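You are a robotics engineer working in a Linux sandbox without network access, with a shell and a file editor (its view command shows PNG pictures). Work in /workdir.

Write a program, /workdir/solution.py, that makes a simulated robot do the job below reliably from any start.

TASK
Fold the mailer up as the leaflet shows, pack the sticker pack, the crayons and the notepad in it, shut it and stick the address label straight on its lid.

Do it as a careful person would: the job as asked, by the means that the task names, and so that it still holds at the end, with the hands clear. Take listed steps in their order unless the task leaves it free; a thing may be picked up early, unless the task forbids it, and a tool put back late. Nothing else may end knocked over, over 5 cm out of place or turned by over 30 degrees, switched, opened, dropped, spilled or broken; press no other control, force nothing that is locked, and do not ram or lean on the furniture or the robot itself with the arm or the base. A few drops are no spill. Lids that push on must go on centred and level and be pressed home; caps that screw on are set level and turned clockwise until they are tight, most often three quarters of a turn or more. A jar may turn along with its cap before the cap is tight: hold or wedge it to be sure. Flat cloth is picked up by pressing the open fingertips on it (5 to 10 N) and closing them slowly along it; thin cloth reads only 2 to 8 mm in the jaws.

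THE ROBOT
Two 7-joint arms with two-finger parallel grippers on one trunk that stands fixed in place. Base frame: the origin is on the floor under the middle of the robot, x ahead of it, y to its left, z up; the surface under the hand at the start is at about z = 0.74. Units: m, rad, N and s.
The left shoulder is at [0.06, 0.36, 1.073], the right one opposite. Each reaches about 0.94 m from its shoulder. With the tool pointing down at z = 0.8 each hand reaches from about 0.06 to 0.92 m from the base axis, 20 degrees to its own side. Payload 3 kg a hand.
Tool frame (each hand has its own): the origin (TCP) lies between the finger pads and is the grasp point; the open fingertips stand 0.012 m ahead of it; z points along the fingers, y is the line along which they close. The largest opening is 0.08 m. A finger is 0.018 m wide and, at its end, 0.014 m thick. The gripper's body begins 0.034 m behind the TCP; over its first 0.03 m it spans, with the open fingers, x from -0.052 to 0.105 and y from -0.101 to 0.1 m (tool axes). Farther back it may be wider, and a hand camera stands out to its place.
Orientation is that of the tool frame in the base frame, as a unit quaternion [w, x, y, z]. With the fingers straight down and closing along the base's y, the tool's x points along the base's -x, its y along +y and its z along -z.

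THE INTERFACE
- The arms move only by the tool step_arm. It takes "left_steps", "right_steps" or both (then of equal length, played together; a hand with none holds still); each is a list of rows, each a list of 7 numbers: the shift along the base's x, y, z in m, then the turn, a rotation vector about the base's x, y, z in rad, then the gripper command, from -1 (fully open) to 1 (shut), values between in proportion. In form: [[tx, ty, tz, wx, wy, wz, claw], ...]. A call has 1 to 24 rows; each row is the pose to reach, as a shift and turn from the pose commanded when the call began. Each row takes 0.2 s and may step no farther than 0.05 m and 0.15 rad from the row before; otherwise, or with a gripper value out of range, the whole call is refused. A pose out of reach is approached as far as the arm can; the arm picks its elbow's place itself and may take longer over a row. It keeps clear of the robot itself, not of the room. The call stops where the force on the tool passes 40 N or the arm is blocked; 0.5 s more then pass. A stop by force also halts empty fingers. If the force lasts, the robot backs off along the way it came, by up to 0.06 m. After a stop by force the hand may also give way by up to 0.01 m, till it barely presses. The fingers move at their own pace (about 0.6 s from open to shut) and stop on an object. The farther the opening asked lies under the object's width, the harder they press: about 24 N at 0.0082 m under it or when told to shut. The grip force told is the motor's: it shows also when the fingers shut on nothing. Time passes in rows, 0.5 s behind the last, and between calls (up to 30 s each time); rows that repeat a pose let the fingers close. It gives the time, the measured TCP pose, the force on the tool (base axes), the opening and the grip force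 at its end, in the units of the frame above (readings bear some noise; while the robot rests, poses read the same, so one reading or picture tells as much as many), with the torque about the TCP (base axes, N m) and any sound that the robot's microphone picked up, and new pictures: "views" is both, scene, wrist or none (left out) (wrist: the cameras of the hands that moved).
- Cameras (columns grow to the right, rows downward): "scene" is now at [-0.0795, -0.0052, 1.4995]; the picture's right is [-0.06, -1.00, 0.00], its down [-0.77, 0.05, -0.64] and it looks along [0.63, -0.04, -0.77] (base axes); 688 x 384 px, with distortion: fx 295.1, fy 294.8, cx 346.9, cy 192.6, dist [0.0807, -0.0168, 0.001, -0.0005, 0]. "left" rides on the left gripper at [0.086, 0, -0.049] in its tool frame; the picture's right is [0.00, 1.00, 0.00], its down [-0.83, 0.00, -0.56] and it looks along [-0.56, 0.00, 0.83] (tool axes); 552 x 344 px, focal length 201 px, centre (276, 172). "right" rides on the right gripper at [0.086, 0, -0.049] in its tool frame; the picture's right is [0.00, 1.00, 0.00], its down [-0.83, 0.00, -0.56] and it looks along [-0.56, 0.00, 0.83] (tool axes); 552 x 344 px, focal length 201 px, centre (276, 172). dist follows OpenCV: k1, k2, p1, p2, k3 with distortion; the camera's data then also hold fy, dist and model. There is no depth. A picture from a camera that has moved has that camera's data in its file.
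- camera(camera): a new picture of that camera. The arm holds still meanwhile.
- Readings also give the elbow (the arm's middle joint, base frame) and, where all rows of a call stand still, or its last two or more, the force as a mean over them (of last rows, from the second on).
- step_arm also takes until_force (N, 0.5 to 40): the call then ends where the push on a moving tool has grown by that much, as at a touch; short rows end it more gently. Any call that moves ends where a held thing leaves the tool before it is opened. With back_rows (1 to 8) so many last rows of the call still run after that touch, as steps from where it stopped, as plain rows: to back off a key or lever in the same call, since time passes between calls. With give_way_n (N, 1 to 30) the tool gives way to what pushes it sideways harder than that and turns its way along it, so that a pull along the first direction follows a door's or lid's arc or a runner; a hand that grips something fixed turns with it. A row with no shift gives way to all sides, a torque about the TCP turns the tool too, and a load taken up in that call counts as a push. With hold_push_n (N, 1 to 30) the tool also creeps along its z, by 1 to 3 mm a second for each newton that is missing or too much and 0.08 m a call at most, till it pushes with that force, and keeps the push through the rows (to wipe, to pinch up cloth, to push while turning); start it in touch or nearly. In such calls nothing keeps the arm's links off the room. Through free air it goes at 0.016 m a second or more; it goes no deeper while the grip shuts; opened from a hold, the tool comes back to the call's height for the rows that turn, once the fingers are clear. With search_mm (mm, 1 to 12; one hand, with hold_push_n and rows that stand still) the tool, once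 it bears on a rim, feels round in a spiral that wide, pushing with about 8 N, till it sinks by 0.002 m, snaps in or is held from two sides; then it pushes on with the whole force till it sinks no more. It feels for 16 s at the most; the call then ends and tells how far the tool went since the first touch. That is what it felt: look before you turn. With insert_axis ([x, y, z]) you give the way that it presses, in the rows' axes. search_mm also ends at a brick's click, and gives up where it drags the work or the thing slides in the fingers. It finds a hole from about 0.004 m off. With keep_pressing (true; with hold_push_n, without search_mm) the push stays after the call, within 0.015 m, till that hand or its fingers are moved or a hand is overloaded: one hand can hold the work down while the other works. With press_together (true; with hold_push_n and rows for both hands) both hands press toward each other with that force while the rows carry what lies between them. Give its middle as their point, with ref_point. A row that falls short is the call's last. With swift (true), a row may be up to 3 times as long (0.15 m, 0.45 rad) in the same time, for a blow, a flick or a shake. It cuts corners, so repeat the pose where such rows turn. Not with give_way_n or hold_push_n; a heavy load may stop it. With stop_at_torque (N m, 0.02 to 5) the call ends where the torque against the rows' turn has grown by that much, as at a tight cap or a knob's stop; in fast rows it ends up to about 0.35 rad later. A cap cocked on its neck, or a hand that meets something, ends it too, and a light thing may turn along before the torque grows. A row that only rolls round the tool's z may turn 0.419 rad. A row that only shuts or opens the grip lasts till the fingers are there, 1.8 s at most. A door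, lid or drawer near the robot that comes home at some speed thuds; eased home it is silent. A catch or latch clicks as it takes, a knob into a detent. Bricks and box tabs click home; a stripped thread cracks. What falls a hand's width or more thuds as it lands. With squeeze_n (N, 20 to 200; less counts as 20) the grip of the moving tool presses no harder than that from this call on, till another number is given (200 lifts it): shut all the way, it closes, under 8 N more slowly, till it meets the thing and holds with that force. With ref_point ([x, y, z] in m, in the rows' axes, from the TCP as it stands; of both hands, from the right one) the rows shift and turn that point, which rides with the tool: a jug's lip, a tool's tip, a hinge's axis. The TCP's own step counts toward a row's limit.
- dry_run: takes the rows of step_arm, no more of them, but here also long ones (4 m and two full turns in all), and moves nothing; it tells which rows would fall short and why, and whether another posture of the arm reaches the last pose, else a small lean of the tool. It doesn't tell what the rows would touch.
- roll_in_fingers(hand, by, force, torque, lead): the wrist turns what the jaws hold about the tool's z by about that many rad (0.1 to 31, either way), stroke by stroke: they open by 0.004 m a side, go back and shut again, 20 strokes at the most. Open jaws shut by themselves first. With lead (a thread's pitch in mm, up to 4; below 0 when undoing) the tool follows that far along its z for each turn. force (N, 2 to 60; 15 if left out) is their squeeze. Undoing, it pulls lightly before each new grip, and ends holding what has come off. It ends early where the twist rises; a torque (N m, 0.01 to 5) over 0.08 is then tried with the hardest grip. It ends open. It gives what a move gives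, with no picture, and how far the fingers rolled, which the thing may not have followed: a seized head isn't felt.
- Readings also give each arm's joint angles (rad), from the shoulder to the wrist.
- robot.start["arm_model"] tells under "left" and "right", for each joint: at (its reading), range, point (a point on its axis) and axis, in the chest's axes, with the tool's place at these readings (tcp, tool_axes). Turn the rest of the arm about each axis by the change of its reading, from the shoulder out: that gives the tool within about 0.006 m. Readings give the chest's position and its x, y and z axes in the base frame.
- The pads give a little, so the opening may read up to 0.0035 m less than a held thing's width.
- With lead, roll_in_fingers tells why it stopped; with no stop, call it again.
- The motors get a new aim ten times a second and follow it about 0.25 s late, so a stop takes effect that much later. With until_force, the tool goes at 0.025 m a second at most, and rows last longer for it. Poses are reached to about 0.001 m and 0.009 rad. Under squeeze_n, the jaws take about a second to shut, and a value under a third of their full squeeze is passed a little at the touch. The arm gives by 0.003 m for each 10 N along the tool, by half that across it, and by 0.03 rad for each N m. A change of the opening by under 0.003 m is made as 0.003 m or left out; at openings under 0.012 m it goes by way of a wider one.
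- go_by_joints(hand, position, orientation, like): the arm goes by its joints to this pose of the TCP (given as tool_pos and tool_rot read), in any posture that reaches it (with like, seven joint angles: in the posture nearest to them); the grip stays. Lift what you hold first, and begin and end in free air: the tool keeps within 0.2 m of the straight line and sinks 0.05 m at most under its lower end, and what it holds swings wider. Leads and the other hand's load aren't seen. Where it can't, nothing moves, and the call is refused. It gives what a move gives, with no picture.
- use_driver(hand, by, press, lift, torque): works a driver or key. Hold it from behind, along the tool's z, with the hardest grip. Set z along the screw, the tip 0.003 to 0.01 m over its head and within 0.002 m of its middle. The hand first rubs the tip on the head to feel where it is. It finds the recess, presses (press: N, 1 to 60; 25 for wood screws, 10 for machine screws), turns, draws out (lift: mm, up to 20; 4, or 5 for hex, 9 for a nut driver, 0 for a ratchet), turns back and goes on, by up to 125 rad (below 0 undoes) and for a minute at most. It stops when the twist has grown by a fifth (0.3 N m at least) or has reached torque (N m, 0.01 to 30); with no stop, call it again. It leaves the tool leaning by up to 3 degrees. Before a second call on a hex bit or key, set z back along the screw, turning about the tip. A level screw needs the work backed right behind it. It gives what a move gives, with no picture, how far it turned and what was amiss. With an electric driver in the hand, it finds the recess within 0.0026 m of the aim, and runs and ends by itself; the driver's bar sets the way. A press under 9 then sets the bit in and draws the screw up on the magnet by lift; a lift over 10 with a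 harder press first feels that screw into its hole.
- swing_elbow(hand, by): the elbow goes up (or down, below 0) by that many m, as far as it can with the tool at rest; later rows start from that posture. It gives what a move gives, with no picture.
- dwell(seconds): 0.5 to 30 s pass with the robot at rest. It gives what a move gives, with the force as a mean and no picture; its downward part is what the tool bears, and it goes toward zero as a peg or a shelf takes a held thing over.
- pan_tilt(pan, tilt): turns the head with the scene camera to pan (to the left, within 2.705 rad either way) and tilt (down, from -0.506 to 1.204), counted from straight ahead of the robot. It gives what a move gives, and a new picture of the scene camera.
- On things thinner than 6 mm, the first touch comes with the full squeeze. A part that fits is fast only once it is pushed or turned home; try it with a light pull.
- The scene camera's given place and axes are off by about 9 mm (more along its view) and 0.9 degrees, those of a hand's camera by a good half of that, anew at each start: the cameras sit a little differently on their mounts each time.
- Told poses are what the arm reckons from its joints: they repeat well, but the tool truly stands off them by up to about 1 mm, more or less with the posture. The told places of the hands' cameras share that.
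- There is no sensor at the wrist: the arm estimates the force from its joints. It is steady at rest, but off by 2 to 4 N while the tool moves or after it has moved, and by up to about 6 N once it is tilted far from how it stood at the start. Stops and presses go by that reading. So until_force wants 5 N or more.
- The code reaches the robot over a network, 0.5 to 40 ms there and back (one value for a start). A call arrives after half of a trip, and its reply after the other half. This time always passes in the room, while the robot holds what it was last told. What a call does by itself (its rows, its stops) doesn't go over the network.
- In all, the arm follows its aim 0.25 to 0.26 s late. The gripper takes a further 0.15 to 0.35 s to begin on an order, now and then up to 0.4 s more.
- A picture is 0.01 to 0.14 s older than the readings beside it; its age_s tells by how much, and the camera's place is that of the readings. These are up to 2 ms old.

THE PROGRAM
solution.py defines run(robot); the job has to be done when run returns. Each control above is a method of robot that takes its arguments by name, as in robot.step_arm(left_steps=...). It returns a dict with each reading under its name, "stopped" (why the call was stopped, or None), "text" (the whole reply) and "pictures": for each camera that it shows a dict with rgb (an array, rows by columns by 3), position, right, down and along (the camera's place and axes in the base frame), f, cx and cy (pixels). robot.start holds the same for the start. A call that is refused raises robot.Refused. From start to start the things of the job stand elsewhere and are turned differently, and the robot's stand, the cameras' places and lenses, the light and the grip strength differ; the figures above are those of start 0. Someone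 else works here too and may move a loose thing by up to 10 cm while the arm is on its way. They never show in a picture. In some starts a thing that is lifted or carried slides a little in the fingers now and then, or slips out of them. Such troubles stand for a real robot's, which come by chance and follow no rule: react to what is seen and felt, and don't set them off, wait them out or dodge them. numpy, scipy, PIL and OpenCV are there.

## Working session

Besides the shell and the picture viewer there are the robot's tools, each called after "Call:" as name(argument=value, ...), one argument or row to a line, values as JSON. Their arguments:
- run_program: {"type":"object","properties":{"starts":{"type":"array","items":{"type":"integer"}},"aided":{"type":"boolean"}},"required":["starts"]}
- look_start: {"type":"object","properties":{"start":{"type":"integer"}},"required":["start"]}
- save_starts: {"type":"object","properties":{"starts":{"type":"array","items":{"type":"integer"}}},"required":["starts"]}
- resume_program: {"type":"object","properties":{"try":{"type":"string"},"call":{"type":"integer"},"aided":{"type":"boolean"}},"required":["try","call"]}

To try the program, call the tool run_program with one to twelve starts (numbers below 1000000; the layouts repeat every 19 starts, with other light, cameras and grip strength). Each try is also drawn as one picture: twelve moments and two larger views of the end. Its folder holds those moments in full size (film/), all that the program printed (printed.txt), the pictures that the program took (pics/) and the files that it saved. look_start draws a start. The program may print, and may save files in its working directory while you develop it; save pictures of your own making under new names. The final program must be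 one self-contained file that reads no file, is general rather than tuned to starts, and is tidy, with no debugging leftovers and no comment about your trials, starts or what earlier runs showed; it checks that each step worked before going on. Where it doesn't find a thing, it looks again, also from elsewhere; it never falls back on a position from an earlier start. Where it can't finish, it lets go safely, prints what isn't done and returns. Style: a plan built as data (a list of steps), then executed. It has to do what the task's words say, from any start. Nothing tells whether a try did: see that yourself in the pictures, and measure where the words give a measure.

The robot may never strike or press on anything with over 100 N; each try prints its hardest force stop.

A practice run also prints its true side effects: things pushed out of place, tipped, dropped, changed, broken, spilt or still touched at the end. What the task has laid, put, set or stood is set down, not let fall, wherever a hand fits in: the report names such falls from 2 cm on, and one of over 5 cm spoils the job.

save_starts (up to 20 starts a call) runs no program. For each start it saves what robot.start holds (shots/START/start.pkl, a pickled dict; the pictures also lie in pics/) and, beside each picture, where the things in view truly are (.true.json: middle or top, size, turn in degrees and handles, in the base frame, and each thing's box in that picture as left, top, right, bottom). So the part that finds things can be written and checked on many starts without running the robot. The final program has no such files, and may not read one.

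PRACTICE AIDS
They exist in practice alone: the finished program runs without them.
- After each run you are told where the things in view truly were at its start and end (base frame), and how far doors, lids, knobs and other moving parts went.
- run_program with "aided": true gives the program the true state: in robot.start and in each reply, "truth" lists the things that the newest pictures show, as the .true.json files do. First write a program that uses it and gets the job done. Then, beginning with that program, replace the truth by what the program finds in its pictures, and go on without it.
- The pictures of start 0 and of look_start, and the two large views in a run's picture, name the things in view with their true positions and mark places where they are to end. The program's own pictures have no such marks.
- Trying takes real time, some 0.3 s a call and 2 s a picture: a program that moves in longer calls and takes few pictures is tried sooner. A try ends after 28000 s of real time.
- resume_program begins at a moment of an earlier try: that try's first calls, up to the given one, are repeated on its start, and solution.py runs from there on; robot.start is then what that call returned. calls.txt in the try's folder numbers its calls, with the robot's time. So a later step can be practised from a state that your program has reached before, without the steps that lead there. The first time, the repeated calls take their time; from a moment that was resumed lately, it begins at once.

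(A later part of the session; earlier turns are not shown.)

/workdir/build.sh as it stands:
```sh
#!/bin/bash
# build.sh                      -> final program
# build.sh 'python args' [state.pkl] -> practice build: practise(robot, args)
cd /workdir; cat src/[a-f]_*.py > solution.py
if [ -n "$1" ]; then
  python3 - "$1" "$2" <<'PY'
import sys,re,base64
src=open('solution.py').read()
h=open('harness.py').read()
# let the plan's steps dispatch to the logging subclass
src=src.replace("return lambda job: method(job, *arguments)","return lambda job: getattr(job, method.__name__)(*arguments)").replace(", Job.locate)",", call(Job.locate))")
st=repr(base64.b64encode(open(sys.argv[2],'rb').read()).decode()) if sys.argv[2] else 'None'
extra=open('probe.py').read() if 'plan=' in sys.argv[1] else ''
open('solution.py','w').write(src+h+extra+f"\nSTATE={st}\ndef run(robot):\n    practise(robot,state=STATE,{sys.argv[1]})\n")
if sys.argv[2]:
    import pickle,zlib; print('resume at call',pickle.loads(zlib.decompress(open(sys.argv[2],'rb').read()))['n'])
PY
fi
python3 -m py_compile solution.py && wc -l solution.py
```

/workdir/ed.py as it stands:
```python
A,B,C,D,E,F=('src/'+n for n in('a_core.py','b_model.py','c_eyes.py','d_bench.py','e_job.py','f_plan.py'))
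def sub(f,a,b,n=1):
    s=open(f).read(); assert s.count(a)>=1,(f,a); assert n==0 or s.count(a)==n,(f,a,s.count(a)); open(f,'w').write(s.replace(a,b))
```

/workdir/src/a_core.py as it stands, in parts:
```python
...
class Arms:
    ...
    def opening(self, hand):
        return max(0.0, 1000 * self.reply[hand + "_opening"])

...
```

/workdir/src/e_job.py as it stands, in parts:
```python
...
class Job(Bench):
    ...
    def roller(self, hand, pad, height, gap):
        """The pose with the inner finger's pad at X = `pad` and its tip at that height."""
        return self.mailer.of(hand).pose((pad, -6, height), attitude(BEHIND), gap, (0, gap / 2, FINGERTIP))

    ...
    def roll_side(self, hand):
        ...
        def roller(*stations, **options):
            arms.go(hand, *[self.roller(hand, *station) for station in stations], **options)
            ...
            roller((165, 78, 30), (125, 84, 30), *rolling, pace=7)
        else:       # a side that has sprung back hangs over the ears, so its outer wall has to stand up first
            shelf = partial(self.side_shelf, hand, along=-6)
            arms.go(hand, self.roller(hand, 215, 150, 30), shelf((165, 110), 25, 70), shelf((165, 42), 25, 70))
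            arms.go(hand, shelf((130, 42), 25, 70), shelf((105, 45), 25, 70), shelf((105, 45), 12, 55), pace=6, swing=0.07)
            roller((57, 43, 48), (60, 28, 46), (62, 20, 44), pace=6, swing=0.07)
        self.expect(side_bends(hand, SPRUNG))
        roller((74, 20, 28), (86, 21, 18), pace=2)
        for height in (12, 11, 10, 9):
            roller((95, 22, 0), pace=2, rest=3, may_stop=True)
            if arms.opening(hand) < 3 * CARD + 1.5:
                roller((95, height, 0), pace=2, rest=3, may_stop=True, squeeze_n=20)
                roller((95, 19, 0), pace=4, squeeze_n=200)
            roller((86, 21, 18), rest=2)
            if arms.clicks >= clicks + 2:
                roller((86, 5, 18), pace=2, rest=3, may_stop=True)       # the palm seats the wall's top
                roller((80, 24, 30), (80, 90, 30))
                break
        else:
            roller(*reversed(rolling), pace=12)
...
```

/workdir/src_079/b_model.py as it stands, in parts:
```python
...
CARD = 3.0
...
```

```bash
cd /workdir && for r in runs/07[5-9]_* runs/08[2-4]_*; do [ -f $r/full.txt ] && grep -v '^      q' $r/full.txt | grep 'roller' | grep -n "click" | sed "s|^|$r |" | cut -c1-170; done | tail -70
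```

```text
runs/076_start59 21:273 t=434 roller:1207 l -79,-59,33 F -1,0,8 o2.8 g22 | r 96,-5,21 F 8,-2,28 o9.2 g22  heard: click, click
runs/076_start63 7:221 t=347 roller:1207 l -95,-5,19 F -1,-5,19 o9.1 g16 | r 64,-58,38 F -5,1,8 o3.0 g26  heard: click, click
runs/076_start63 19:266 t=408 roller:1207 l -79,-58,34 F 0,0,7 o2.7 g27 | r 96,-5,19 F 3,-3,18 o9.5 g17  heard: click, click
runs/076_start68 8:222 t=354 roller:1207 l -95,-6,22 F -3,-7,24 o9.4 g20 | r 65,-58,38 F -4,-0,12 o2.9 g36  heard: click, click
runs/076_start68 20:267 t=416 roller:1207 l -78,-58,34 F 4,-1,4 o2.7 g37 | r 95,-5,22 F 2,-9,25 o9.4 g20  heard: click, click
runs/076_start70 7:221 t=350 roller:1207 l -95,-5,21 F -5,-6,25 o9.3 g24 | r 65,-59,38 F -1,3,6 o3.0 g24  heard: click, click
runs/076_start70 19:267 t=410 roller:1207 l -78,-58,34 F -0,-0,1 o2.7 g24 | r 95,-6,22 F -2,1,-1 o9.3 g24 stopped in row 6 (right hand): the force on the tool passed its 
runs/076_start71 7:268 t=403 roller:1207 l -95,-6,21 F -3,-4,23 o9.4 g20 | r 65,-58,39 F -4,2,9 o2.9 g46  heard: click, click
runs/076_start71 19:316 t=468 roller:1207 l -79,-58,34 F 3,2,7 o2.5 g45 | r 95,-5,21 F 2,-3,24 o9.4 g19  heard: click, click
runs/076_start74 8:224 t=362 roller:1207 l -94,-5,21 F -5,-5,24 o9.5 g22 | r 65,-59,38 F -2,-0,10 o2.8 g36  heard: click, click
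runs/076_start74 20:270 t=426 roller:1207 l -80,-58,34 F 1,2,6 o2.8 g36 | r 96,-6,22 F 8,-5,24 o9.5 g22  heard: click, click
runs/076_start75 7:221 t=356 roller:1207 l -95,-6,21 F -6,-4,22 o9.3 g18 | r 65,-58,39 F 1,0,10 o2.9 g28  heard: click, click
runs/076_start75 19:267 t=419 roller:1207 l -79,-59,33 F 2,2,5 o2.9 g28 | r 96,-5,20 F 7,-5,22 o9.3 g17  heard: click, click
runs/078_start76 7:208 t=344 roller:1216 l -95,-6,21 F -4,-5,25 o9.4 g20 | r 64,-59,38 F -2,4,5 o2.7 g42  heard: click, click
runs/078_start76 19:255 t=411 roller:1216 l -80,-58,34 F -0,2,7 o2.7 g42 | r 96,-6,22 F 6,-5,25 o9.4 g23  heard: click, click
runs/078_start78 7:224 t=360 roller:1216 l -95,-5,22 F -4,-4,23 o9.3 g22 | r 65,-58,37 F -1,3,5 o2.9 g22  heard: click, click
runs/078_start78 20:273 t=429 roller:1216 l -79,-58,34 F 2,1,4 o2.9 g22 | r 95,-5,21 F 3,-3,24 o9.3 g22  heard: click, click
runs/078_start79 7:283 t=418 roller:1216 l -95,-6,22 F -6,-6,23 o9.3 g22 | r 66,-59,38 F -1,1,7 o2.7 g41  heard: click, click
runs/078_start79 18:328 t=478 roller:1216 l -79,-58,34 F 2,-0,8 o2.7 g41 | r 95,-6,23 F -2,-0,2 o9.0 g41  heard: click, click
runs/078_start80 8:258 t=393 roller:1216 l -94,-6,22 F -3,-8,24 o9.4 g24 | r 66,-58,38 F -5,0,9 o2.9 g24  heard: click, click
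runs/078_start80 20:303 t=453 roller:1216 l -79,-58,33 F 1,0,6 o2.9 g24 | r 95,-5,22 F 3,-4,26 o9.4 g24  heard: click, click
runs/078_start84 8:240 t=377 roller:1216 l -95,-6,21 F -1,-6,24 o9.2 g21 | r 66,-59,38 F -2,1,5 o2.7 g38  heard: click, click
runs/078_start84 21:289 t=446 roller:1216 l -79,-58,34 F -1,-0,-1 o2.7 g38 | r 95,-5,22 F 6,-4,22 o9.2 g21  heard: click, click
runs/078_start88 7:221 t=354 roller:1216 l -95,-6,22 F -6,-8,23 o9.3 g21 | r 67,-58,38 F -2,-1,5 o2.7 g33  heard: click, click
runs/078_start88 19:268 t=422 roller:1216 l -78,-59,33 F 2,-1,7 o2.7 g33 | r 95,-5,22 F 6,-7,24 o9.3 g21  heard: click, click
runs/078_start90 8:231 t=372 roller:1216 l -94,-6,21 F -4,-6,24 o9.4 g22 | r 66,-58,38 F -6,1,3 o2.9 g34  heard: click, click
runs/078_start90 20:278 t=438 roller:1216 l -79,-59,32 F 1,3,5 o2.6 g34 | r 95,-5,22 F 4,-8,26 o9.4 g21  heard: click, click
runs/078_start91 7:238 t=372 roller:1216 l -94,-6,21 F -4,-3,19 o9.2 g17 | r 66,-58,38 F -3,2,7 o3.0 g27  heard: click, click
runs/078_start91 19:285 t=439 roller:1216 l -79,-58,33 F 3,2,2 o2.6 g27 | r 95,-5,19 F 0,-4,20 o9.2 g16  heard: click, click
runs/078_start92 13:258 t=410 roller:1216 l -95,-5,21 F -1,-0,3 o9.4 g22 | r 65,-59,38 F -5,0,7 o2.9 g22  heard: click, click
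runs/078_start92 26:307 t=480 roller:1216 l -80,-58,34 F 2,1,8 o2.9 g22 | r 95,-6,21 F 3,-6,22 o9.4 g22  heard: click, click
runs/078_start93 8:242 t=369 roller:1216 l -94,-5,21 F -6,-6,24 o9.4 g22 | r 66,-58,37 F -5,1,5 o2.9 g44  heard: click, click
runs/078_start93 21:290 t=434 roller:1216 l -80,-58,33 F 1,-1,7 o2.6 g44 | r 95,-6,21 F 4,-9,25 o9.4 g22  heard: click, click
runs/079_start100 7:252 t=395 roller:1227 l -94,-6,22 F -2,-6,24 o9.4 g21 | r 65,-59,37 F -5,4,6 o2.9 g21  heard: click, click
runs/079_start100 21:302 t=465 roller:1227 l -80,-58,34 F 1,-2,4 o2.8 g21 | r 95,-5,19 F 6,-5,24 o9.4 g21  heard: click, click
runs/079_start102 8:251 t=401 roller:1227 l -93,-7,22 F -3,-6,24 o9.2 g21 | r 65,-58,38 F -0,1,9 o2.7 g40  heard: click, click
runs/079_start102 20:298 t=468 roller:1227 l -80,-58,34 F -1,1,7 o2.7 g40 | r 95,-5,21 F 7,-6,24 o9.2 g21  heard: click, click
runs/079_start109 7:238 t=379 roller:1227 l -95,-6,21 F -5,-5,26 o9.3 g25 | r 66,-59,38 F -2,-1,6 o2.9 g25  heard: click, click
runs/079_start109 19:285 t=443 roller:1227 l -79,-58,33 F 2,1,7 o2.9 g25 | r 95,-5,23 F 5,-9,25 o9.3 g25  heard: click, click
runs/079_start111 8:227 t=359 roller:1227 l -95,-5,20 F -2,-7,19 o9.3 g17 | r 65,-59,38 F -4,1,10 o2.9 g27  heard: click, click
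runs/079_start111 20:275 t=428 roller:1227 l -78,-57,36 F -0,2,8 o2.9 g28 | r 96,-5,20 F 7,-5,22 o9.3 g16  heard: click, click
runs/079_start77 7:225 t=345 roller:1227 l -94,-5,21 F -1,-6,22 o9.2 g20 | r 65,-59,38 F -3,4,6 o3.0 g32  heard: click, click
runs/079_start77 19:271 t=408 roller:1227 l -80,-59,33 F 4,2,3 o2.6 g32 | r 95,-5,22 F 5,-3,23 o9.2 g20  heard: click, click
runs/079_start82 7:228 t=357 roller:1227 l -95,-5,21 F -4,-7,24 o9.4 g20 | r 65,-59,38 F -3,-2,4 o2.9 g38  heard: click, click
runs/079_start82 19:274 t=417 roller:1227 l -78,-58,34 F 3,2,6 o2.6 g38 | r 95,-6,22 F 3,-6,22 o9.4 g20  heard: click, click
runs/079_start85 7:230 t=357 roller:1227 l -94,-5,21 F -4,-7,26 o9.2 g21 | r 65,-58,38 F -4,2,7 o2.9 g36  heard: click, click
runs/079_start85 19:277 t=421 roller:1227 l -79,-59,33 F 1,3,3 o2.4 g36 | r 95,-6,22 F 5,-8,26 o9.2 g21  heard: click, click
runs/079_start86 7:231 t=361 roller:1227 l -95,-5,21 F -5,-4,20 o9.4 g18 | r 65,-58,38 F -3,-1,8 o2.7 g27  heard: click, click
runs/079_start86 19:278 t=427 roller:1227 l -79,-58,36 F -0,1,12 o2.7 g26 | r 97,-5,19 F 7,-5,20 o9.4 g17  heard: click, click
runs/079_start87 7:231 t=352 roller:1227 l -95,-5,22 F -2,-8,27 o9.4 g24 | r 65,-58,38 F -4,4,5 o2.9 g24  heard: click, click
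runs/079_start87 19:277 t=414 roller:1227 l -79,-58,33 F 2,1,6 o2.9 g24 | r 96,-5,22 F 6,-3,25 o9.4 g24  heard: click, click
runs/079_start89 7:231 t=361 roller:1227 l -96,-5,21 F -7,-5,22 o9.4 g17 | r 66,-58,38 F 2,-1,9 o3.0 g27  heard: click, click
runs/079_start89 19:278 t=426 roller:1227 l -78,-58,35 F -0,1,9 o2.8 g27 | r 95,-6,20 F 4,-1,21 o9.4 g17  heard: click, click
runs/079_start94 7:232 t=360 roller:1227 l -95,-6,21 F -3,-4,23 o9.2 g19 | r 65,-58,38 F -4,1,7 o2.9 g30  heard: click, click
runs/079_start94 19:279 t=427 roller:1227 l -79,-59,33 F 1,1,5 o2.9 g30 | r 96,-5,21 F 7,-6,23 o9.5 g19  heard: click, click
runs/079_start97 7:235 t=366 roller:1227 l -93,-7,21 F 3,-4,25 o9.4 g22 | r 63,-59,39 F -7,0,8 o2.7 g22  heard: click, click
runs/079_start97 19:282 t=434 roller:1227 l -79,-59,33 F 5,4,6 o2.7 g22 | r 95,-6,21 F 4,-5,23 o9.4 g22  heard: click, click
runs/082_start86 15:281 t=367 roller:1227 l -95,-6,19 F -3,-4,22 o9.4 g17 | r 65,-58,38 F -4,-0,5 o2.7 g27  heard: click, click
runs/082_start86 36:400 t=441 roller:1227 l -80,-58,36 F 2,1,11 o2.7 g28 | r 96,-5,20 F 8,-3,19 o9.4 g17  heard: click, click
runs/083_start86 7:231 t=361 roller:1227 l -95,-5,20 F -6,-3,20 o9.4 g17 | r 65,-58,38 F -3,0,8 o2.7 g27  heard: click, click
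runs/084_start117 7:319 t=446 roller:1227 l -95,-5,21 F -0,-5,25 o9.2 g20 | r 64,-58,38 F -0,1,9 o2.8 g39  heard: click, click
runs/084_start117 21:367 t=512 roller:1227 l -79,-58,33 F 4,-0,7 o2.5 g39 | r 95,-5,21 F 4,-4,25 o9.2 g20  heard: click, click
runs/084_start126 8:248 t=375 roller:1227 l -95,-6,21 F -6,-6,22 o9.3 g20 | r 65,-58,38 F -3,0,4 o2.9 g31  heard: click, click
runs/084_start126 20:295 t=442 roller:1227 l -79,-58,34 F 3,-0,10 o2.9 g31 | r 95,-5,20 F 4,-6,19 o9.3 g20  heard: click, click
runs/084_start129 35:291 t=457 roller:1227 l -95,-6,21 F -10,-6,26 o9.2 g21 | r 65,-61,38 F 2,-1,16 o2.8 g42  heard: click, click
runs/084_start129 47:338 t=524 roller:1227 l -79,-58,33 F 1,-0,6 o2.8 g42 | r 95,-5,22 F 6,-3,24 o9.2 g22  heard: click, click
runs/084_start130 8:245 t=373 roller:1227 l -95,-5,22 F -2,-8,23 o9.4 g22 | r 66,-59,38 F 1,1,4 o2.7 g41  heard: click, click
runs/084_start130 20:293 t=443 roller:1227 l -79,-58,34 F 0,1,6 o2.7 g41 | r 95,-5,21 F 3,-5,23 o9.4 g22  heard: click, click
runs/084_start136 9:321 t=452 roller:1227 l -96,-6,21 F -7,-7,25 o9.2 g23 | r 66,-59,38 F -0,0,6 o3.0 g23  heard: click, click
runs/084_start136 21:367 t=516 roller:1227 l -78,-58,34 F 3,0,4 o2.6 g23 | r 95,-5,22 F 3,-8,27 o9.2 g23  heard: click, click
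```

```bash
cd /workdir && ./build.sh "first=6,last=6,soft=False,tries=1,watch={'roller':['scene','left']}" runs/084_start129/state06.pkl; grep -n "#\|TROUBLE" runs/084_start129/log.txt | sed -n 8,22p | cut -c1-260
```

```text
resume at call 206
1743 solution.py
16:  #169 t=265 at 0.428,-0.058,20 [0.89] BW:69 L:11 || M[1,1,1 y-0.1 t0] bw~71 RFE=79
17:  #182 t=281 at 0.490,-0.149,0 [0.92] BW:73 L:8 || M[2,0,2 y-0.4 t0] BW=72 FW=90 L=9 RBE=83 RFE=79
18:  #206 t=321 at 0.491,-0.151,0 [0.93] LBE:85 LFE:80 BW:76 L:7 || M[0,0,2 y-0.1 t0] BW=74 FW=90 LBE=81 LFE=78 L=9 RBE=83 RFE=79
20:  #211 t=325 at 0.461,-0.130,10 [0.93] BW:75 L:8 || M[1,0,2 y-0.2 t0] BW=74 FW=90 LBE=81 LFE=78 L=9 RBE=83 RFE=79
21:  TROUBLE the tabs have not both clicked in
22:  #257 t=406 at 0.460,-0.130,10 [0.97] LOW:88 BW:82 L:11 || M[-0,1,1 y-0.3 t0] bw~83 LWT=78 RBE=83 RFE=78
24:  #269 t=417 at 0.461,-0.130,11 [0.97] BW:81 L:14 || M[-0,-0,2 y-1.3 t0] BW=84 FW=90 LIWn=101 LOW=90 LWT=78 L=10 RBE=83 RFE=78
26:  #300 t=468 at 0.462,-0.130,11 [0.96] LOW:92 BW:83 L:15 || M[-1,-0,2 y-1.2 t0] BW=88 FW=90 LIWn=92 LOW=90 LWT=88 L=9 RBE=83 RFE=78
28:  #307 t=476 at 0.460,-0.130,10 [0.96] BW:86 L:11 || M[0,1,1 y-0.5 t0] bw~87 LWT=88 RBE=83 RFE=78
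29:  #321 t=490 at 0.469,-0.011,0 [0.98] BW:88 L:10 || M[-1,1,2 y-0.5 t0] BW=88 FW=90 LIWn=92 LOW=90 LWT=88 L=9 RFE=78
31:  #347 t=535 at 0.468,-0.010,1 [0.96] ROW:87 BW:87 L:10 || M[1,1,2 y0.0 t0] BW=89 FW=90 LIWn=92 LOW=90 LWT=88 L=7 RFE=90 RIWn=90 RWT=89
33:  #352 t=539 at 0.469,-0.069,1 [0.96] BW:87 L:10 || M[2,2,2 y-0.6 t0] BW=89 FW=90 LIWn=92 LOW=90 LWT=88 L=7 RFE=90 RIWn=90 ROW=90 RWT=89
34:  #359 t=546 at 0.469,-0.069,0 [0.88] BW:86 L:11 || M[1,2,1 y-0.3 t0] LIWn=92 LOW=90 LWT=88 RFE=90 RIWn=90 ROW=90 RWT=89
38:  #392 t=580 at 0.469,-0.071,0 [0.89] BW:87 L:11 || M[2,1,1 y-0.5 t0] stic[39,1,11 y-90 t0]
42:  #426 t=615 at 0.469,-0.068,1 [0.87] BW:87 L:11 || M[2,1,1 y-0.5 t0] cray[-41,-1,12 y-90 t0] stic[39,1,11 y-90 t0]
```

Call:
resume_program(
  try="084_start129",
  call=206,
  aided=true,
)

```text
start 129: the program ran to its end; ended at 393 s after 85 calls; force stops 1, the hardest at 40 N; side effects: mailer front is still touched; picture: runs/085_start129/film.png
truly, at the start (base frame, m): mailer middle [0.444, -0.212, 0.741], turned -99.0 degrees; sticker pack middle [0.481, 0.242, 0.752], turned -113.0 degrees; mailer inside top [0.448, -0.213, 0.743], turned -99.0 degrees; crayons middle [0.554, 0.212, 0.753], turned -111.0 degrees; notepad middle [0.406, 0.274, 0.752], turned -115.0 degrees; address label middle [0.517, -0.452, 0.815], turned -117.0 degrees; order tray middle [0.482, 0.242, 0.745], turned -113.0 degrees; mailer lid middle [0.617, -0.24, 0.741], turned to -0.0 degrees (shut 90.0, open 0.0); mailer back wall middle [0.531, -0.226, 0.741], turned to -0.0 degrees (shut 90.0, open 0.0); mailer right lid wing middle [0.601, -0.347, 0.741], turned to 0.0 degrees (shut 90.0, open 0.0); mailer tuck flap middle [0.698,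 -0.253, 0.741], turned to -0.0 degrees (shut 90.0, open 0.0); mailer left inner wall middle [0.475, -0.023, 0.741], turned to 0.0 degrees (shut 90.0, open 0.0); mailer right back ear middle [0.511, -0.345, 0.741], turned to 0.0 degrees (shut 90.0, open 0.0); mailer left lid wing middle [0.635, -0.133, 0.741], turned to 0.0 degrees (shut 90.0, open 0.0); label feeder middle [0.554, -0.47, 0.777], turned -117.0 degrees; mailer left wall top middle [0.47, -0.054, 0.741], turned to 0.0 degrees (shut 90.0, open 0.0)
truly, at the end (base frame, m): mailer middle [0.461, -0.13, 0.742], turned -80.0 degrees; sticker pack middle [0.481, 0.242, 0.752], turned -113.0 degrees; mailer inside top [0.465, -0.13, 0.743], turned -80.0 degrees; crayons middle [0.554, 0.212, 0.753], turned -111.0 degrees; notepad middle [0.406, 0.274, 0.752], turned -115.0 degrees; address label middle [0.517, -0.452, 0.815], turned -117.0 degrees; mailer left inner wall middle [0.442, -0.024, 0.804], turned to 66.1 degrees (shut 90.0, open 0.0); mailer left wall top middle [0.438, 0.003, 0.79], turned to 42.0 degrees (shut 90.0, open 0.0); mailer right front ear middle [0.446, -0.235, 0.769], turned to 78.5 degrees (shut 90.0, open 0.0); mailer left outer wall middle [0.441, -0.015, 0.764], turned to 50.5 degrees (shut 90.0, open 0.0); mailer front wall middle [0.403, -0.141, 0.77], turned to 89.9 degrees (shut 90.0, open 0.0); mailer left front ear middle [0.412, -0.041, 0.769], turned to 86.7 degrees (shut 90.0, open 0.0); mailer left lid wing middle [0.504, -0.013, 0.858], turned to 0.1 degrees (shut 90.0, open 0.0); mailer right outer wall middle [0.483, -0.256, 0.742], turned to 0.4 degrees (shut 90.0, open 0.0); mailer right back ear middle [0.514, -0.221, 0.772], turned to 82.7 degrees (shut 90.0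, open 0.0); mailer back wall middle [0.523, -0.119, 0.771], turned to 83.2 degrees (shut 90.0, open 0.0)
truly, parts that move: mailer lid turns from 90 (shut) to 0 (open) degrees: -0 at the start, -0.3 to 26 on the way, 10.4 at the end; mailer back wall turns from 90 (shut) to 0 (open) degrees: -0 at the start, -0.6 to 141 on the way, 83.2 at the end; mailer right lid wing turns from 90 (shut) to 0 (open) degrees: 0 at the start, -9.3 to 0 on the way, -1.2 at the end; mailer tuck flap turns from 90 (shut) to 0 (open) degrees: -0 at the start, -0 to 0.9 on the way, 0.7 at the end; mailer left inner wall turns from 90 (shut) to 0 (open) degrees: 0 at the start, 0 to 112 on the way, 66.1 at the end; mailer right back ear turns from 90 (shut) to 0 (open) degrees: 0 at the start, -1.2 to 157.7 on the way, 82.7 at the end; mailer left lid wing turns from 90 (shut) to 0 (open) degrees: 0 at the start, 0 to 0.2 on the way, 0.1 at the end; mailer left wall top turns from 90 (shut) to 0 (open) degrees: 0 at the start, -0.4 to 79.1 on the way, 42 at the end
roll the left side over the ears: the tabs have not both clicked in
```

```bash
cd /workdir && grep -v '^      q' runs/085_start129/full.txt | cut -c1-200 | tail -62; ls runs/085_start129/pics | tail -50 | grep png | tr '\n' ' '
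```

```text
209 t=325 retire:764 l -401,30,200 F -1,-0,0 o80.0 | r 66,-59,38 F 2,-4,17 o2.8 g42  
  #211 t=325 at 0.461,-0.130,10 [0.93] BW:75 L:8 || M[1,0,2 y0.0 t0] BW=74 FW=90 LFE=78 L=9 RBE=83 RFE=79
212 t=326 raise_side:1201 l -335,5,166 F -0,-1,2 o80.0 | r 66,-59,38 F -0,-4,15 o2.8 g42  
213 t=328 raise_side:1201 l -268,-18,133 F -0,0,0 o80.0 | r 66,-59,38 F 2,-3,15 o2.8 g42  
214 t=329 raise_side:1201 l -202,-42,101 F -3,-1,1 o80.0 | r 66,-59,38 F 3,-2,14 o2.8 g42  
215 t=331 raise_side:1202 l -202,-42,40 F -1,-2,1 o80.0 | r 66,-60,79 F 1,1,-3 o2.8 g42  
216 t=332 swing_elbow raise_side:1202 l -202,-41,41 F -1,-1,0 o80.0 | r 66,-60,78 F 1,2,-2 o2.8 g42  
217 t=333 raise_side:1203 l -176,-42,40 F -2,-1,2 o80.0 | r 66,-60,78 F 1,2,-2 o2.8 g42  
218 t=335 raise_side:1204 l -169,-41,52 F -1,-2,-1 o80.0 | r 66,-59,44 F 2,0,2 o2.8 g42  
219 t=336 raise_side:1205 l -169,-41,52 F -1,-3,-1 o80.0 | r 66,-59,38 F 1,0,11 o2.8 g42  
220 t=341 raise_side:1207 l -77,-9,94 F -3,-1,2 o58.8 | r 66,-58,38 F 1,2,8 o2.8 g42  
221 t=343 raise_side:1208 l -132,-28,78 F -1,-1,0 o79.0 | r 66,-58,38 F 1,2,5 o2.8 g42  
222 t=345 square_back_wall:1217 l -66,141,186 F -2,-1,0 o0.0 g29 | r 66,-59,38 F 0,1,8 o2.8 g43  
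223 t=348 square_back_wall:1218 l -66,25,186 F -2,3,-0 o0.0 g29 | r 66,-60,38 F 2,-3,7 o2.8 g42  
224 t=350 square_back_wall:1219 l -65,102,186 F -1,-1,1 o0.0 g29 | r 66,-59,38 F 1,-1,6 o2.8 g42  
225 t=351 square_back_wall:1220 l -176,102,186 F -1,-1,-0 o0.0 g29 | r 66,-59,38 F 1,0,4 o2.8 g42  
226 t=353 roller:1227 l -203,48,167 F -0,1,1 o15.0 | r 66,-59,38 F 1,1,5 o2.8 g42  
      # 228 M[1,1,2 y0.0 t0] BW=84 FW=90 RBE=83 RFE=79
229 t=355 roller:1227 l -225,-5,68 F -1,0,1 o30.4 | r 66,-59,38 F -1,-1,8 o2.8 g42  
      # 231 M[1,0,2 y0.0 t0] bw~83 FW=90 LFE=85 LOW=37 RBE=83 RFE=79
232 t=360 roller:1227 l -97,-6,52 F -0,-0,4 o65.4 | r 67,-59,38 F 3,0,7 o2.8 g42  
      # 234 M[3,1,1 y0.0 t0] bw~82 FW=90 LBE=91 LFE=90 LIWn=51 LOW=90 LWT=66 RBE=83
235 t=362 roller:1227 l -95,-5,20 F 1,-1,2 o65.6 | r 67,-59,38 F 2,0,7 o2.8 g42  
      # 237 M[2,1,1 y0.0 t0] bw~83 FW=90 LBE=90 LFE=90 LIWn=69 LOW=90 LWT=79 RBE=83
238 t=364 roller:1227 l -93,-6,21 F 6,-2,-1 o18.4 g3 | r 65,-59,38 F -1,-0,7 o2.8 g42  
      # 240 M[-1,-1,2 y0.0 t0] BW=84 FW=90 LBE=89 LFE=90 LIWn=93 LOW=89 LWT=77 RBE=83
241 t=365 roller:1227 l -96,-6,22 F 1,0,-0 o8.8 g43 | r 65,-59,38 F -1,-1,7 o2.8 g42  
      # 243 M[-1,0,2 y0.0 t0] bw~86 FW=90 LBE=90 LFE=90 LIWn=111 LOW=90 LWT=69 RBE=83
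244 t=368 roller:1227 l -95,-6,21 F -6,-5,22 o9.0 g22 | r 65,-59,38 F 1,-0,7 o2.8 g42  
      # 246 M[0,0,1 y0.0 t0] bw~85 FW=90 LBE=90 LFE=90 LIWn=110 LOW=90 LWT=70 RBE=83
247 t=369 roller:1227 l -95,-6,21 F -1,-1,5 o8.8 g42 | r 65,-59,38 F 0,-1,7 o2.8 g42  
      # 249 M[0,0,1 y0.0 t0] bw~85 FW=90 LBE=90 LFE=90 LIWn=110 LOW=90 LWT=70 RBE=83
250 t=370 roller:1227 l -95,-6,21 F 2,-1,-1 o18.0 | r 65,-59,38 F 0,-1,8 o2.8 g42  
      # 252 M[0,0,2 y0.0 t0] bw~83 FW=90 LBE=90 LFE=90 LIWn=105 LOW=90 LWT=68 RBE=83
253 t=372 roller:1227 l -95,-6,22 F 1,-0,0 o8.8 g42 | r 65,-59,38 F 0,-1,8 o2.8 g42  
      # 255 M[0,0,2 y0.0 t0] bw~85 FW=90 LBE=90 LFE=90 LIWn=110 LOW=90 LWT=70 RBE=83
256 t=374 roller:1227 l -95,-6,22 F -7,-6,24 o9.2 g22 | r 65,-59,38 F 1,-0,6 o2.8 g42  
      # 258 M[0,0,1 y0.0 t0] bw~83 FW=90 LBE=90 LFE=90 LIWn=110 LOW=90 LWT=70 RBE=83
259 t=376 roller:1227 l -95,-6,21 F -2,-1,6 o9.0 g42 | r 65,-59,38 F 0,-1,6 o2.8 g42  
      # 261 M[0,0,1 y0.0 t0] bw~83 FW=90 LBE=90 LFE=90 LIWn=109 LOW=90 LWT=71 RBE=83
262 t=377 roller:1227 l -95,-6,22 F 1,-0,-1 o18.0 | r 65,-59,38 F 0,-1,7 o2.8 g42  
      # 264 M[0,0,2 y0.0 t0] bw~83 FW=90 LBE=90 LFE=90 LIWn=106 LOW=90 LWT=67 RBE=83
265 t=378 roller:1227 l -95,-6,22 F 1,-0,0 o8.8 g42 | r 65,-59,38 F 0,-1,8 o2.8 g42  
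      # 267 M[0,0,2 y0.0 t0] bw~84 FW=90 LBE=90 LFE=90 LIWn=112 LOW=90 LWT=68 RBE=83
268 t=380 roller:1227 l -94,-6,21 F -9,-6,26 o9.2 g22 | r 65,-59,38 F 0,-0,6 o2.8 g42  
      # 270 M[0,0,1 y0.0 t0] bw~83 FW=90 LBE=90 LFE=90 LIWn=109 LOW=90 LWT=71 RBE=83
271 t=382 roller:1227 l -95,-6,21 F -1,-1,4 o9.0 g42 | r 65,-59,38 F 0,-1,6 o2.8 g42  
      # 273 M[0,0,1 y0.0 t0] bw~83 FW=90 LBE=90 LFE=90 LIWn=108 LOW=90 LWT=72 RBE=83
274 t=383 roller:1227 l -95,-6,22 F 1,-1,0 o18.0 | r 65,-59,38 F 0,-1,7 o2.8 g42  
      # 276 M[0,0,1 y0.0 t0] bw~83 FW=90 LBE=90 LFE=90 LIWn=106 LOW=90 LWT=67 RBE=83
277 t=385 roller:1227 l -95,-6,22 F 0,-0,-0 o8.8 g42 | r 65,-59,38 F 0,-1,8 o2.8 g42  
      # 279 M[0,0,2 y0.0 t0] bw~83 FW=90 LBE=90 LFE=90 LIWn=111 LOW=90 LWT=69 RBE=83
280 t=387 roller:1227 l -95,-5,20 F -8,-5,26 o9.2 g23 | r 65,-59,38 F 1,0,7 o2.8 g42  
      # 282 M[0,0,1 y0.0 t0] bw~83 FW=90 LBE=90 LFE=90 LIWn=108 LOW=90 LWT=73 RBE=83
283 t=388 roller:1227 l -95,-5,20 F -2,-1,3 o9.0 g42 | r 65,-59,38 F 0,-1,7 o2.8 g42  
      # 285 M[0,0,1 y0.0 t0] bw~83 FW=90 LBE=90 LFE=90 LIWn=107 LOW=90 LWT=73 RBE=83
286 t=390 roller:1227 l -95,-6,21 F 1,-0,-0 o18.2 | r 65,-59,38 F 1,-1,8 o2.8 g42  
      # 288 M[0,0,1 y0.0 t0] bw~83 FW=90 LBE=90 LFE=90 LIWn=107 LOW=90 LWT=66 RBE=83
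289 t=393 roller:1227 l -135,-6,79 F 1,-0,1 o64.6 | r 65,-59,38 F 2,-0,5 o2.8 g42  
      # 291 M[0,0,2 y0.0 t0] bw~83 FW=90 LBE=81 LFE=87 LIWn=66 LOW=50 LWT=42 RBE=83
  TROUBLE the tabs have not both clicked in
END call 291 t=393 ['roll the left side over the ears']
288_left.png 290_scene.png 291_left.png 293_scene.png 294_left.png 296_scene.png 297_left.png 299_scene.png 300_left.png 302_scene.png 303_left.png 305_scene.png 306_left.png 308_scene.png 309_left.png 311_scene.png 312_left.png 314_scene.png 315_left.png 317_scene.png 318_left.png 320_scene.png 321_left.png 323_scene.png 324_left.png 
```

```bash
cd /workdir && cp -r src src_084 && python3 - <<'E'
exec(open('ed.py').read())
sub(E,'''        for height in (12, 11, 10, 9):
            roller((95, 22, 0), pace=2, rest=3, may_stop=True)
            if arms.opening(hand) < 3 * CARD + 1.5:
''','''        for start, height in (22, 12), (9, 9), (22, 10), (7, 7), (22, 8):     # begun low, the palm sweeps the tabs over the slots
            roller((86, start, 18), (95, start, 0), pace=2, rest=3, may_stop=True)
            if arms.opening(hand) < 3 * CARD + 1.5:
''')
E
./build.sh "first=6,last=6,soft=False,tries=1,watch={'roller':['scene']}" runs/084_start129/state06.pkl
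```

```text
resume at call 206
1743 solution.py
```

Call:
resume_program(
  try="084_start129",
  call=206,
  aided=true,
)

```text
start 129: the program ran to its end; ended at 386 s after 55 calls; force stops 0; side effects: mailer front is still touched; picture: runs/086_start129/film.png
truly, at the start (base frame, m): mailer middle [0.444, -0.212, 0.741], turned -99.0 degrees; sticker pack middle [0.481, 0.242, 0.752], turned -113.0 degrees; mailer inside top [0.448, -0.213, 0.743], turned -99.0 degrees; crayons middle [0.554, 0.212, 0.753], turned -111.0 degrees; notepad middle [0.406, 0.274, 0.752], turned -115.0 degrees; address label middle [0.517, -0.452, 0.815], turned -117.0 degrees; order tray middle [0.482, 0.242, 0.745], turned -113.0 degrees; mailer lid middle [0.617, -0.24, 0.741], turned to -0.0 degrees (shut 90.0, open 0.0); mailer back wall middle [0.531, -0.226, 0.741], turned to -0.0 degrees (shut 90.0, open 0.0); mailer right lid wing middle [0.601, -0.347, 0.741], turned to 0.0 degrees (shut 90.0, open 0.0); mailer tuck flap middle [0.698, -0.253, 0.741], turned to -0.0 degrees (shut 90.0, open 0.0); mailer left inner wall middle [0.475, -0.023, 0.741], turned to 0.0 degrees (shut 90.0, open 0.0); mailer right back ear middle [0.511, -0.345, 0.741], turned to 0.0 degrees (shut 90.0, open 0.0); mailer left lid wing middle [0.635, -0.133, 0.741], turned to 0.0 degrees (shut 90.0, open 0.0); label feeder middle [0.554, -0.47, 0.777], turned -117.0 degrees; mailer left wall top middle [0.47, -0.054, 0.741], turned to 0.0 degrees (shut 90.0, open 0.0)
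truly, at the end (base frame, m): mailer middle [0.461, -0.13, 0.741], turned -80.0 degrees; sticker pack middle [0.481, 0.242, 0.752], turned -113.0 degrees; mailer inside top [0.465, -0.13, 0.743], turned -80.0 degrees; crayons middle [0.554, 0.212, 0.753], turned -111.0 degrees; notepad middle [0.406, 0.274, 0.752], turned -115.0 degrees; address label middle [0.517, -0.452, 0.815], turned -117.0 degrees; mailer right front ear middle [0.446, -0.235, 0.769], turned to 78.5 degrees (shut 90.0, open 0.0); mailer front wall middle [0.403, -0.141, 0.77], turned to 90.0 degrees (shut 90.0, open 0.0); mailer right outer wall middle [0.484, -0.256, 0.742], turned to 0.8 degrees (shut 90.0, open 0.0); mailer right back ear middle [0.512, -0.221, 0.77], turned to 82.6 degrees (shut 90.0, open 0.0); mailer right lid wing middle [0.534, -0.227, 0.858], turned to -1.1 degrees (shut 90.0, open 0.0); mailer back wall middle [0.52, -0.119, 0.771], turned to 87.9 degrees (shut 90.0, open 0.0); mailer lid middle [0.515, -0.12, 0.857], turned to 8.3 degrees (shut 90.0, open 0.0); mailer left wall top middle [0.443, -0.037, 0.8], turned to 87.9 degrees (shut 90.0, open 0.0); mailer left outer wall middle [0.443, -0.033, 0.771], turned to 89.5 degrees (shut 90.0, open 0.0); mailer tuck flap middle [0.505, -0.122, 0.939], turned to 0.7 degrees (shut 90.0, open 0.0)
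truly, parts that move: mailer lid turns from 90 (shut) to 0 (open) degrees: -0 at the start, -0 to 14.7 on the way, 8.3 at the end; mailer back wall turns from 90 (shut) to 0 (open) degrees: -0 at the start, -0 to 92.3 on the way, 87.9 at the end; mailer right lid wing turns from 90 (shut) to 0 (open) degrees: 0 at the start, -9.5 to 0 on the way, -1.1 at the end; mailer tuck flap turns from 90 (shut) to 0 (open) degrees: -0 at the start, -0 to 0.7 on the way, 0.7 at the end; mailer left inner wall turns from 90 (shut) to 0 (open) degrees: 0 at the start, 0 to 107.9 on the way, 91.4 at the end; mailer right back ear turns from 90 (shut) to 0 (open) degrees: 0 at the start, 0 to 82.8 on the way, 82.6 at the end; mailer left lid wing turns from 90 (shut) to 0 (open) degrees: 0 at the start, 0 to 0.1 on the way, 0.1 at the end; mailer left wall top turns from 90 (shut) to 0 (open) degrees: 0 at the start, -0.3 to 88.9 on the way, 87.9 at the end
```

```bash
cd /workdir && grep -v '^      q' runs/086_start129/full.txt | cut -c1-200 | tail -42
```

```text
220 t=341 raise_side:1207 l -77,-9,94 F -2,-2,1 o58.8 | r 67,-58,38 F 1,1,10 o2.8 g42  
221 t=343 raise_side:1208 l -132,-29,78 F 0,-0,0 o79.0 | r 67,-58,38 F 3,2,9 o2.8 g41  
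222 t=346 square_back_wall:1217 l -65,142,186 F -1,-1,0 o0.0 g28 | r 66,-58,38 F 4,-0,12 o2.8 g43  
223 t=349 square_back_wall:1218 l -66,26,186 F -3,3,0 o0.0 g29 | r 67,-59,38 F 3,-2,10 o2.8 g42  
224 t=350 square_back_wall:1219 l -66,102,186 F -1,-1,2 o0.0 g28 | r 66,-58,38 F 1,-0,11 o2.8 g42  
225 t=352 square_back_wall:1220 l -175,101,186 F -1,-1,2 o0.0 g29 | r 66,-58,38 F 2,-1,12 o2.8 g42  
226 t=353 roller:1227 l -203,49,168 F -0,1,0 o15.0 | r 66,-58,38 F 1,-0,11 o2.8 g42  
      # 227 M[1,1,2 y-0.3 t0] BW=84 FW=90 L=10 RBE=83 RFE=79
228 t=355 roller:1227 l -225,-6,68 F -0,1,0 o30.4 | r 66,-58,38 F 1,-0,11 o2.8 g42  
      # 229 M[1,1,2 y-0.3 t0] BW=84 FW=90 LFE=85 LOW=37 RBE=83 RFE=79
230 t=360 roller:1227 l -97,-6,52 F -0,-1,6 o65.4 | r 68,-58,38 F 4,-0,10 o2.8 g42  
      # 231 M[3,1,1 y-0.3 t0] bw~83 FW=90 LBE=90 LFE=90 LIWn=48 LOW=90 LWT=68 RBE=83 RFE=78
232 t=362 roller:1227 l -94,-5,20 F 1,-0,3 o65.6 | r 68,-58,38 F 4,-0,9 o2.8 g42  
      # 233 M[3,1,1 y-0.3 t0] bw~83 FW=90 LBE=90 LFE=90 LIWn=66 LOW=90 LWT=83 RBE=83 RFE=78
234 t=364 roller:1227 l -92,-6,21 F 8,-2,-0 o18.8 g3 | r 65,-58,38 F -1,-0,10 o2.8 g42  
      # 235 M[-1,-0,2 y0.7 t0] bw~84 FW=90 LBE=89 LFE=90 LIWn=89 LOW=89 LWT=80 RBE=83 RFE=78
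236 t=366 roller:1227 l -95,-5,22 F 1,1,1 o9.0 g42 | r 66,-58,38 F -1,0,8 o2.8 g42  
      # 237 M[0,1,2 y0.7 t0] bw~82 FW=90 LBE=90 LFE=90 LIWn=108 LOW=90 LWT=72 RBE=83 RFE=78
238 t=368 roller:1227 l -95,-5,21 F -7,-5,24 o9.2 g22 | r 66,-58,38 F -0,2,8 o2.8 g42  
      # 239 M[0,1,1 y0.7 t0] bw~82 FW=90 LBE=90 LFE=90 LIWn=105 LOW=90 LWT=75 RBE=83 RFE=78
240 t=370 roller:1227 l -95,-5,21 F -2,-1,8 o9.0 g42 | r 66,-58,38 F -0,1,8 o2.8 g42  
      # 241 M[0,1,1 y0.7 t0] bw~82 FW=90 LBE=90 LFE=90 LIWn=105 LOW=90 LWT=76 RBE=83 RFE=78
242 t=371 roller:1227 l -95,-5,21 F -0,-0,0 o18.0 | r 66,-58,38 F -0,1,9 o2.8 g42  
      # 243 M[0,2,2 y0.7 t0] bw~84 FW=90 LBE=90 LFE=90 LIWn=104 LOW=90 LWT=75 RBE=83 RFE=78
244 t=374 roller:1227 l -94,-5,16 F -3,-3,18 o9.0 g42 | r 66,-58,38 F 1,2,8 o2.8 g42  heard: click, click
      # 245 M[0,2,1 y-0.3 t0] bw~89 FW=90 LBE=90 LFE=90 LIWn=96 LOW=90 LWT=85 RBE=83 RFE=78
246 t=375 roller:1227 l -94,-5,16 F -2,-2,16 o9.2 g22 | r 66,-58,38 F 1,2,8 o2.8 g42  
      # 247 M[0,2,1 y-0.3 t0] bw~89 FW=90 LBE=90 LFE=90 LIWn=96 LOW=90 LWT=85 RBE=83 RFE=78
248 t=376 roller:1227 l -95,-6,17 F 4,-0,-2 o9.0 g42 | r 66,-58,38 F 0,1,8 o2.8 g42  
      # 249 M[0,2,2 y-0.3 t1] bw~89 FW=90 LBE=90 LFE=90 LIWn=96 LOW=90 LWT=85 RBE=83 RFE=78
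250 t=377 roller:1227 l -95,-5,21 F -1,-0,1 o18.0 | r 66,-58,38 F -1,0,9 o2.8 g42  
      # 251 M[0,2,2 y-0.3 t0] bw~89 FW=90 LBE=90 LFE=90 LIWn=96 LOW=90 LWT=84 RBE=83 RFE=78
252 t=380 roller:1227 l -93,-5,15 F -6,-6,23 o18.0 | r 66,-58,38 F -0,2,6 o2.8 g42  
      # 253 M[0,2,1 y-0.3 t0] bw~91 FW=90 LBE=90 LFE=90 LIWn=92 LOW=90 LWT=89 RBE=83 RFE=78
254 t=381 roller:1227 l -95,-5,90 F -1,-0,0 o30.0 | r 66,-58,38 F 2,2,7 o2.8 g42  
      # 255 M[0,2,2 y-0.3 t0] bw~91 FW=90 LBE=90 LFE=90 LIWn=91 LOW=90 LWT=88 RBE=83 RFE=78
256 t=383 roller:1227 l -230,-6,140 F 0,1,-0 o60.0 | r 66,-58,38 F 2,1,7 o2.8 g42  
      # 257 M[0,1,1 y-0.3 t0] BW=88 FW=90 LFE=90 LWT=88 L=8 RBE=83 RFE=78
258 t=385 go_by_joints retire:762 l -450,41,250 F -0,-1,0 o60.0 | r 66,-59,38 F 3,2,4 o2.8 g41  
259 t=386 retire:764 l -400,32,200 F -1,-0,1 o80.0 | r 66,-59,38 F 1,-1,7 o2.8 g42  
  #261 t=386 at 0.461,-0.130,12 [0.96] LOW:92 BW:84 L:14 || M[-0,-0,1 y-1.6 t0] BW=88 FW=90 LFE=90 LIWn=91 LOW=90 LWT=88 L=8 RBE=83 RFE=78
END call 261 t=386 []
```

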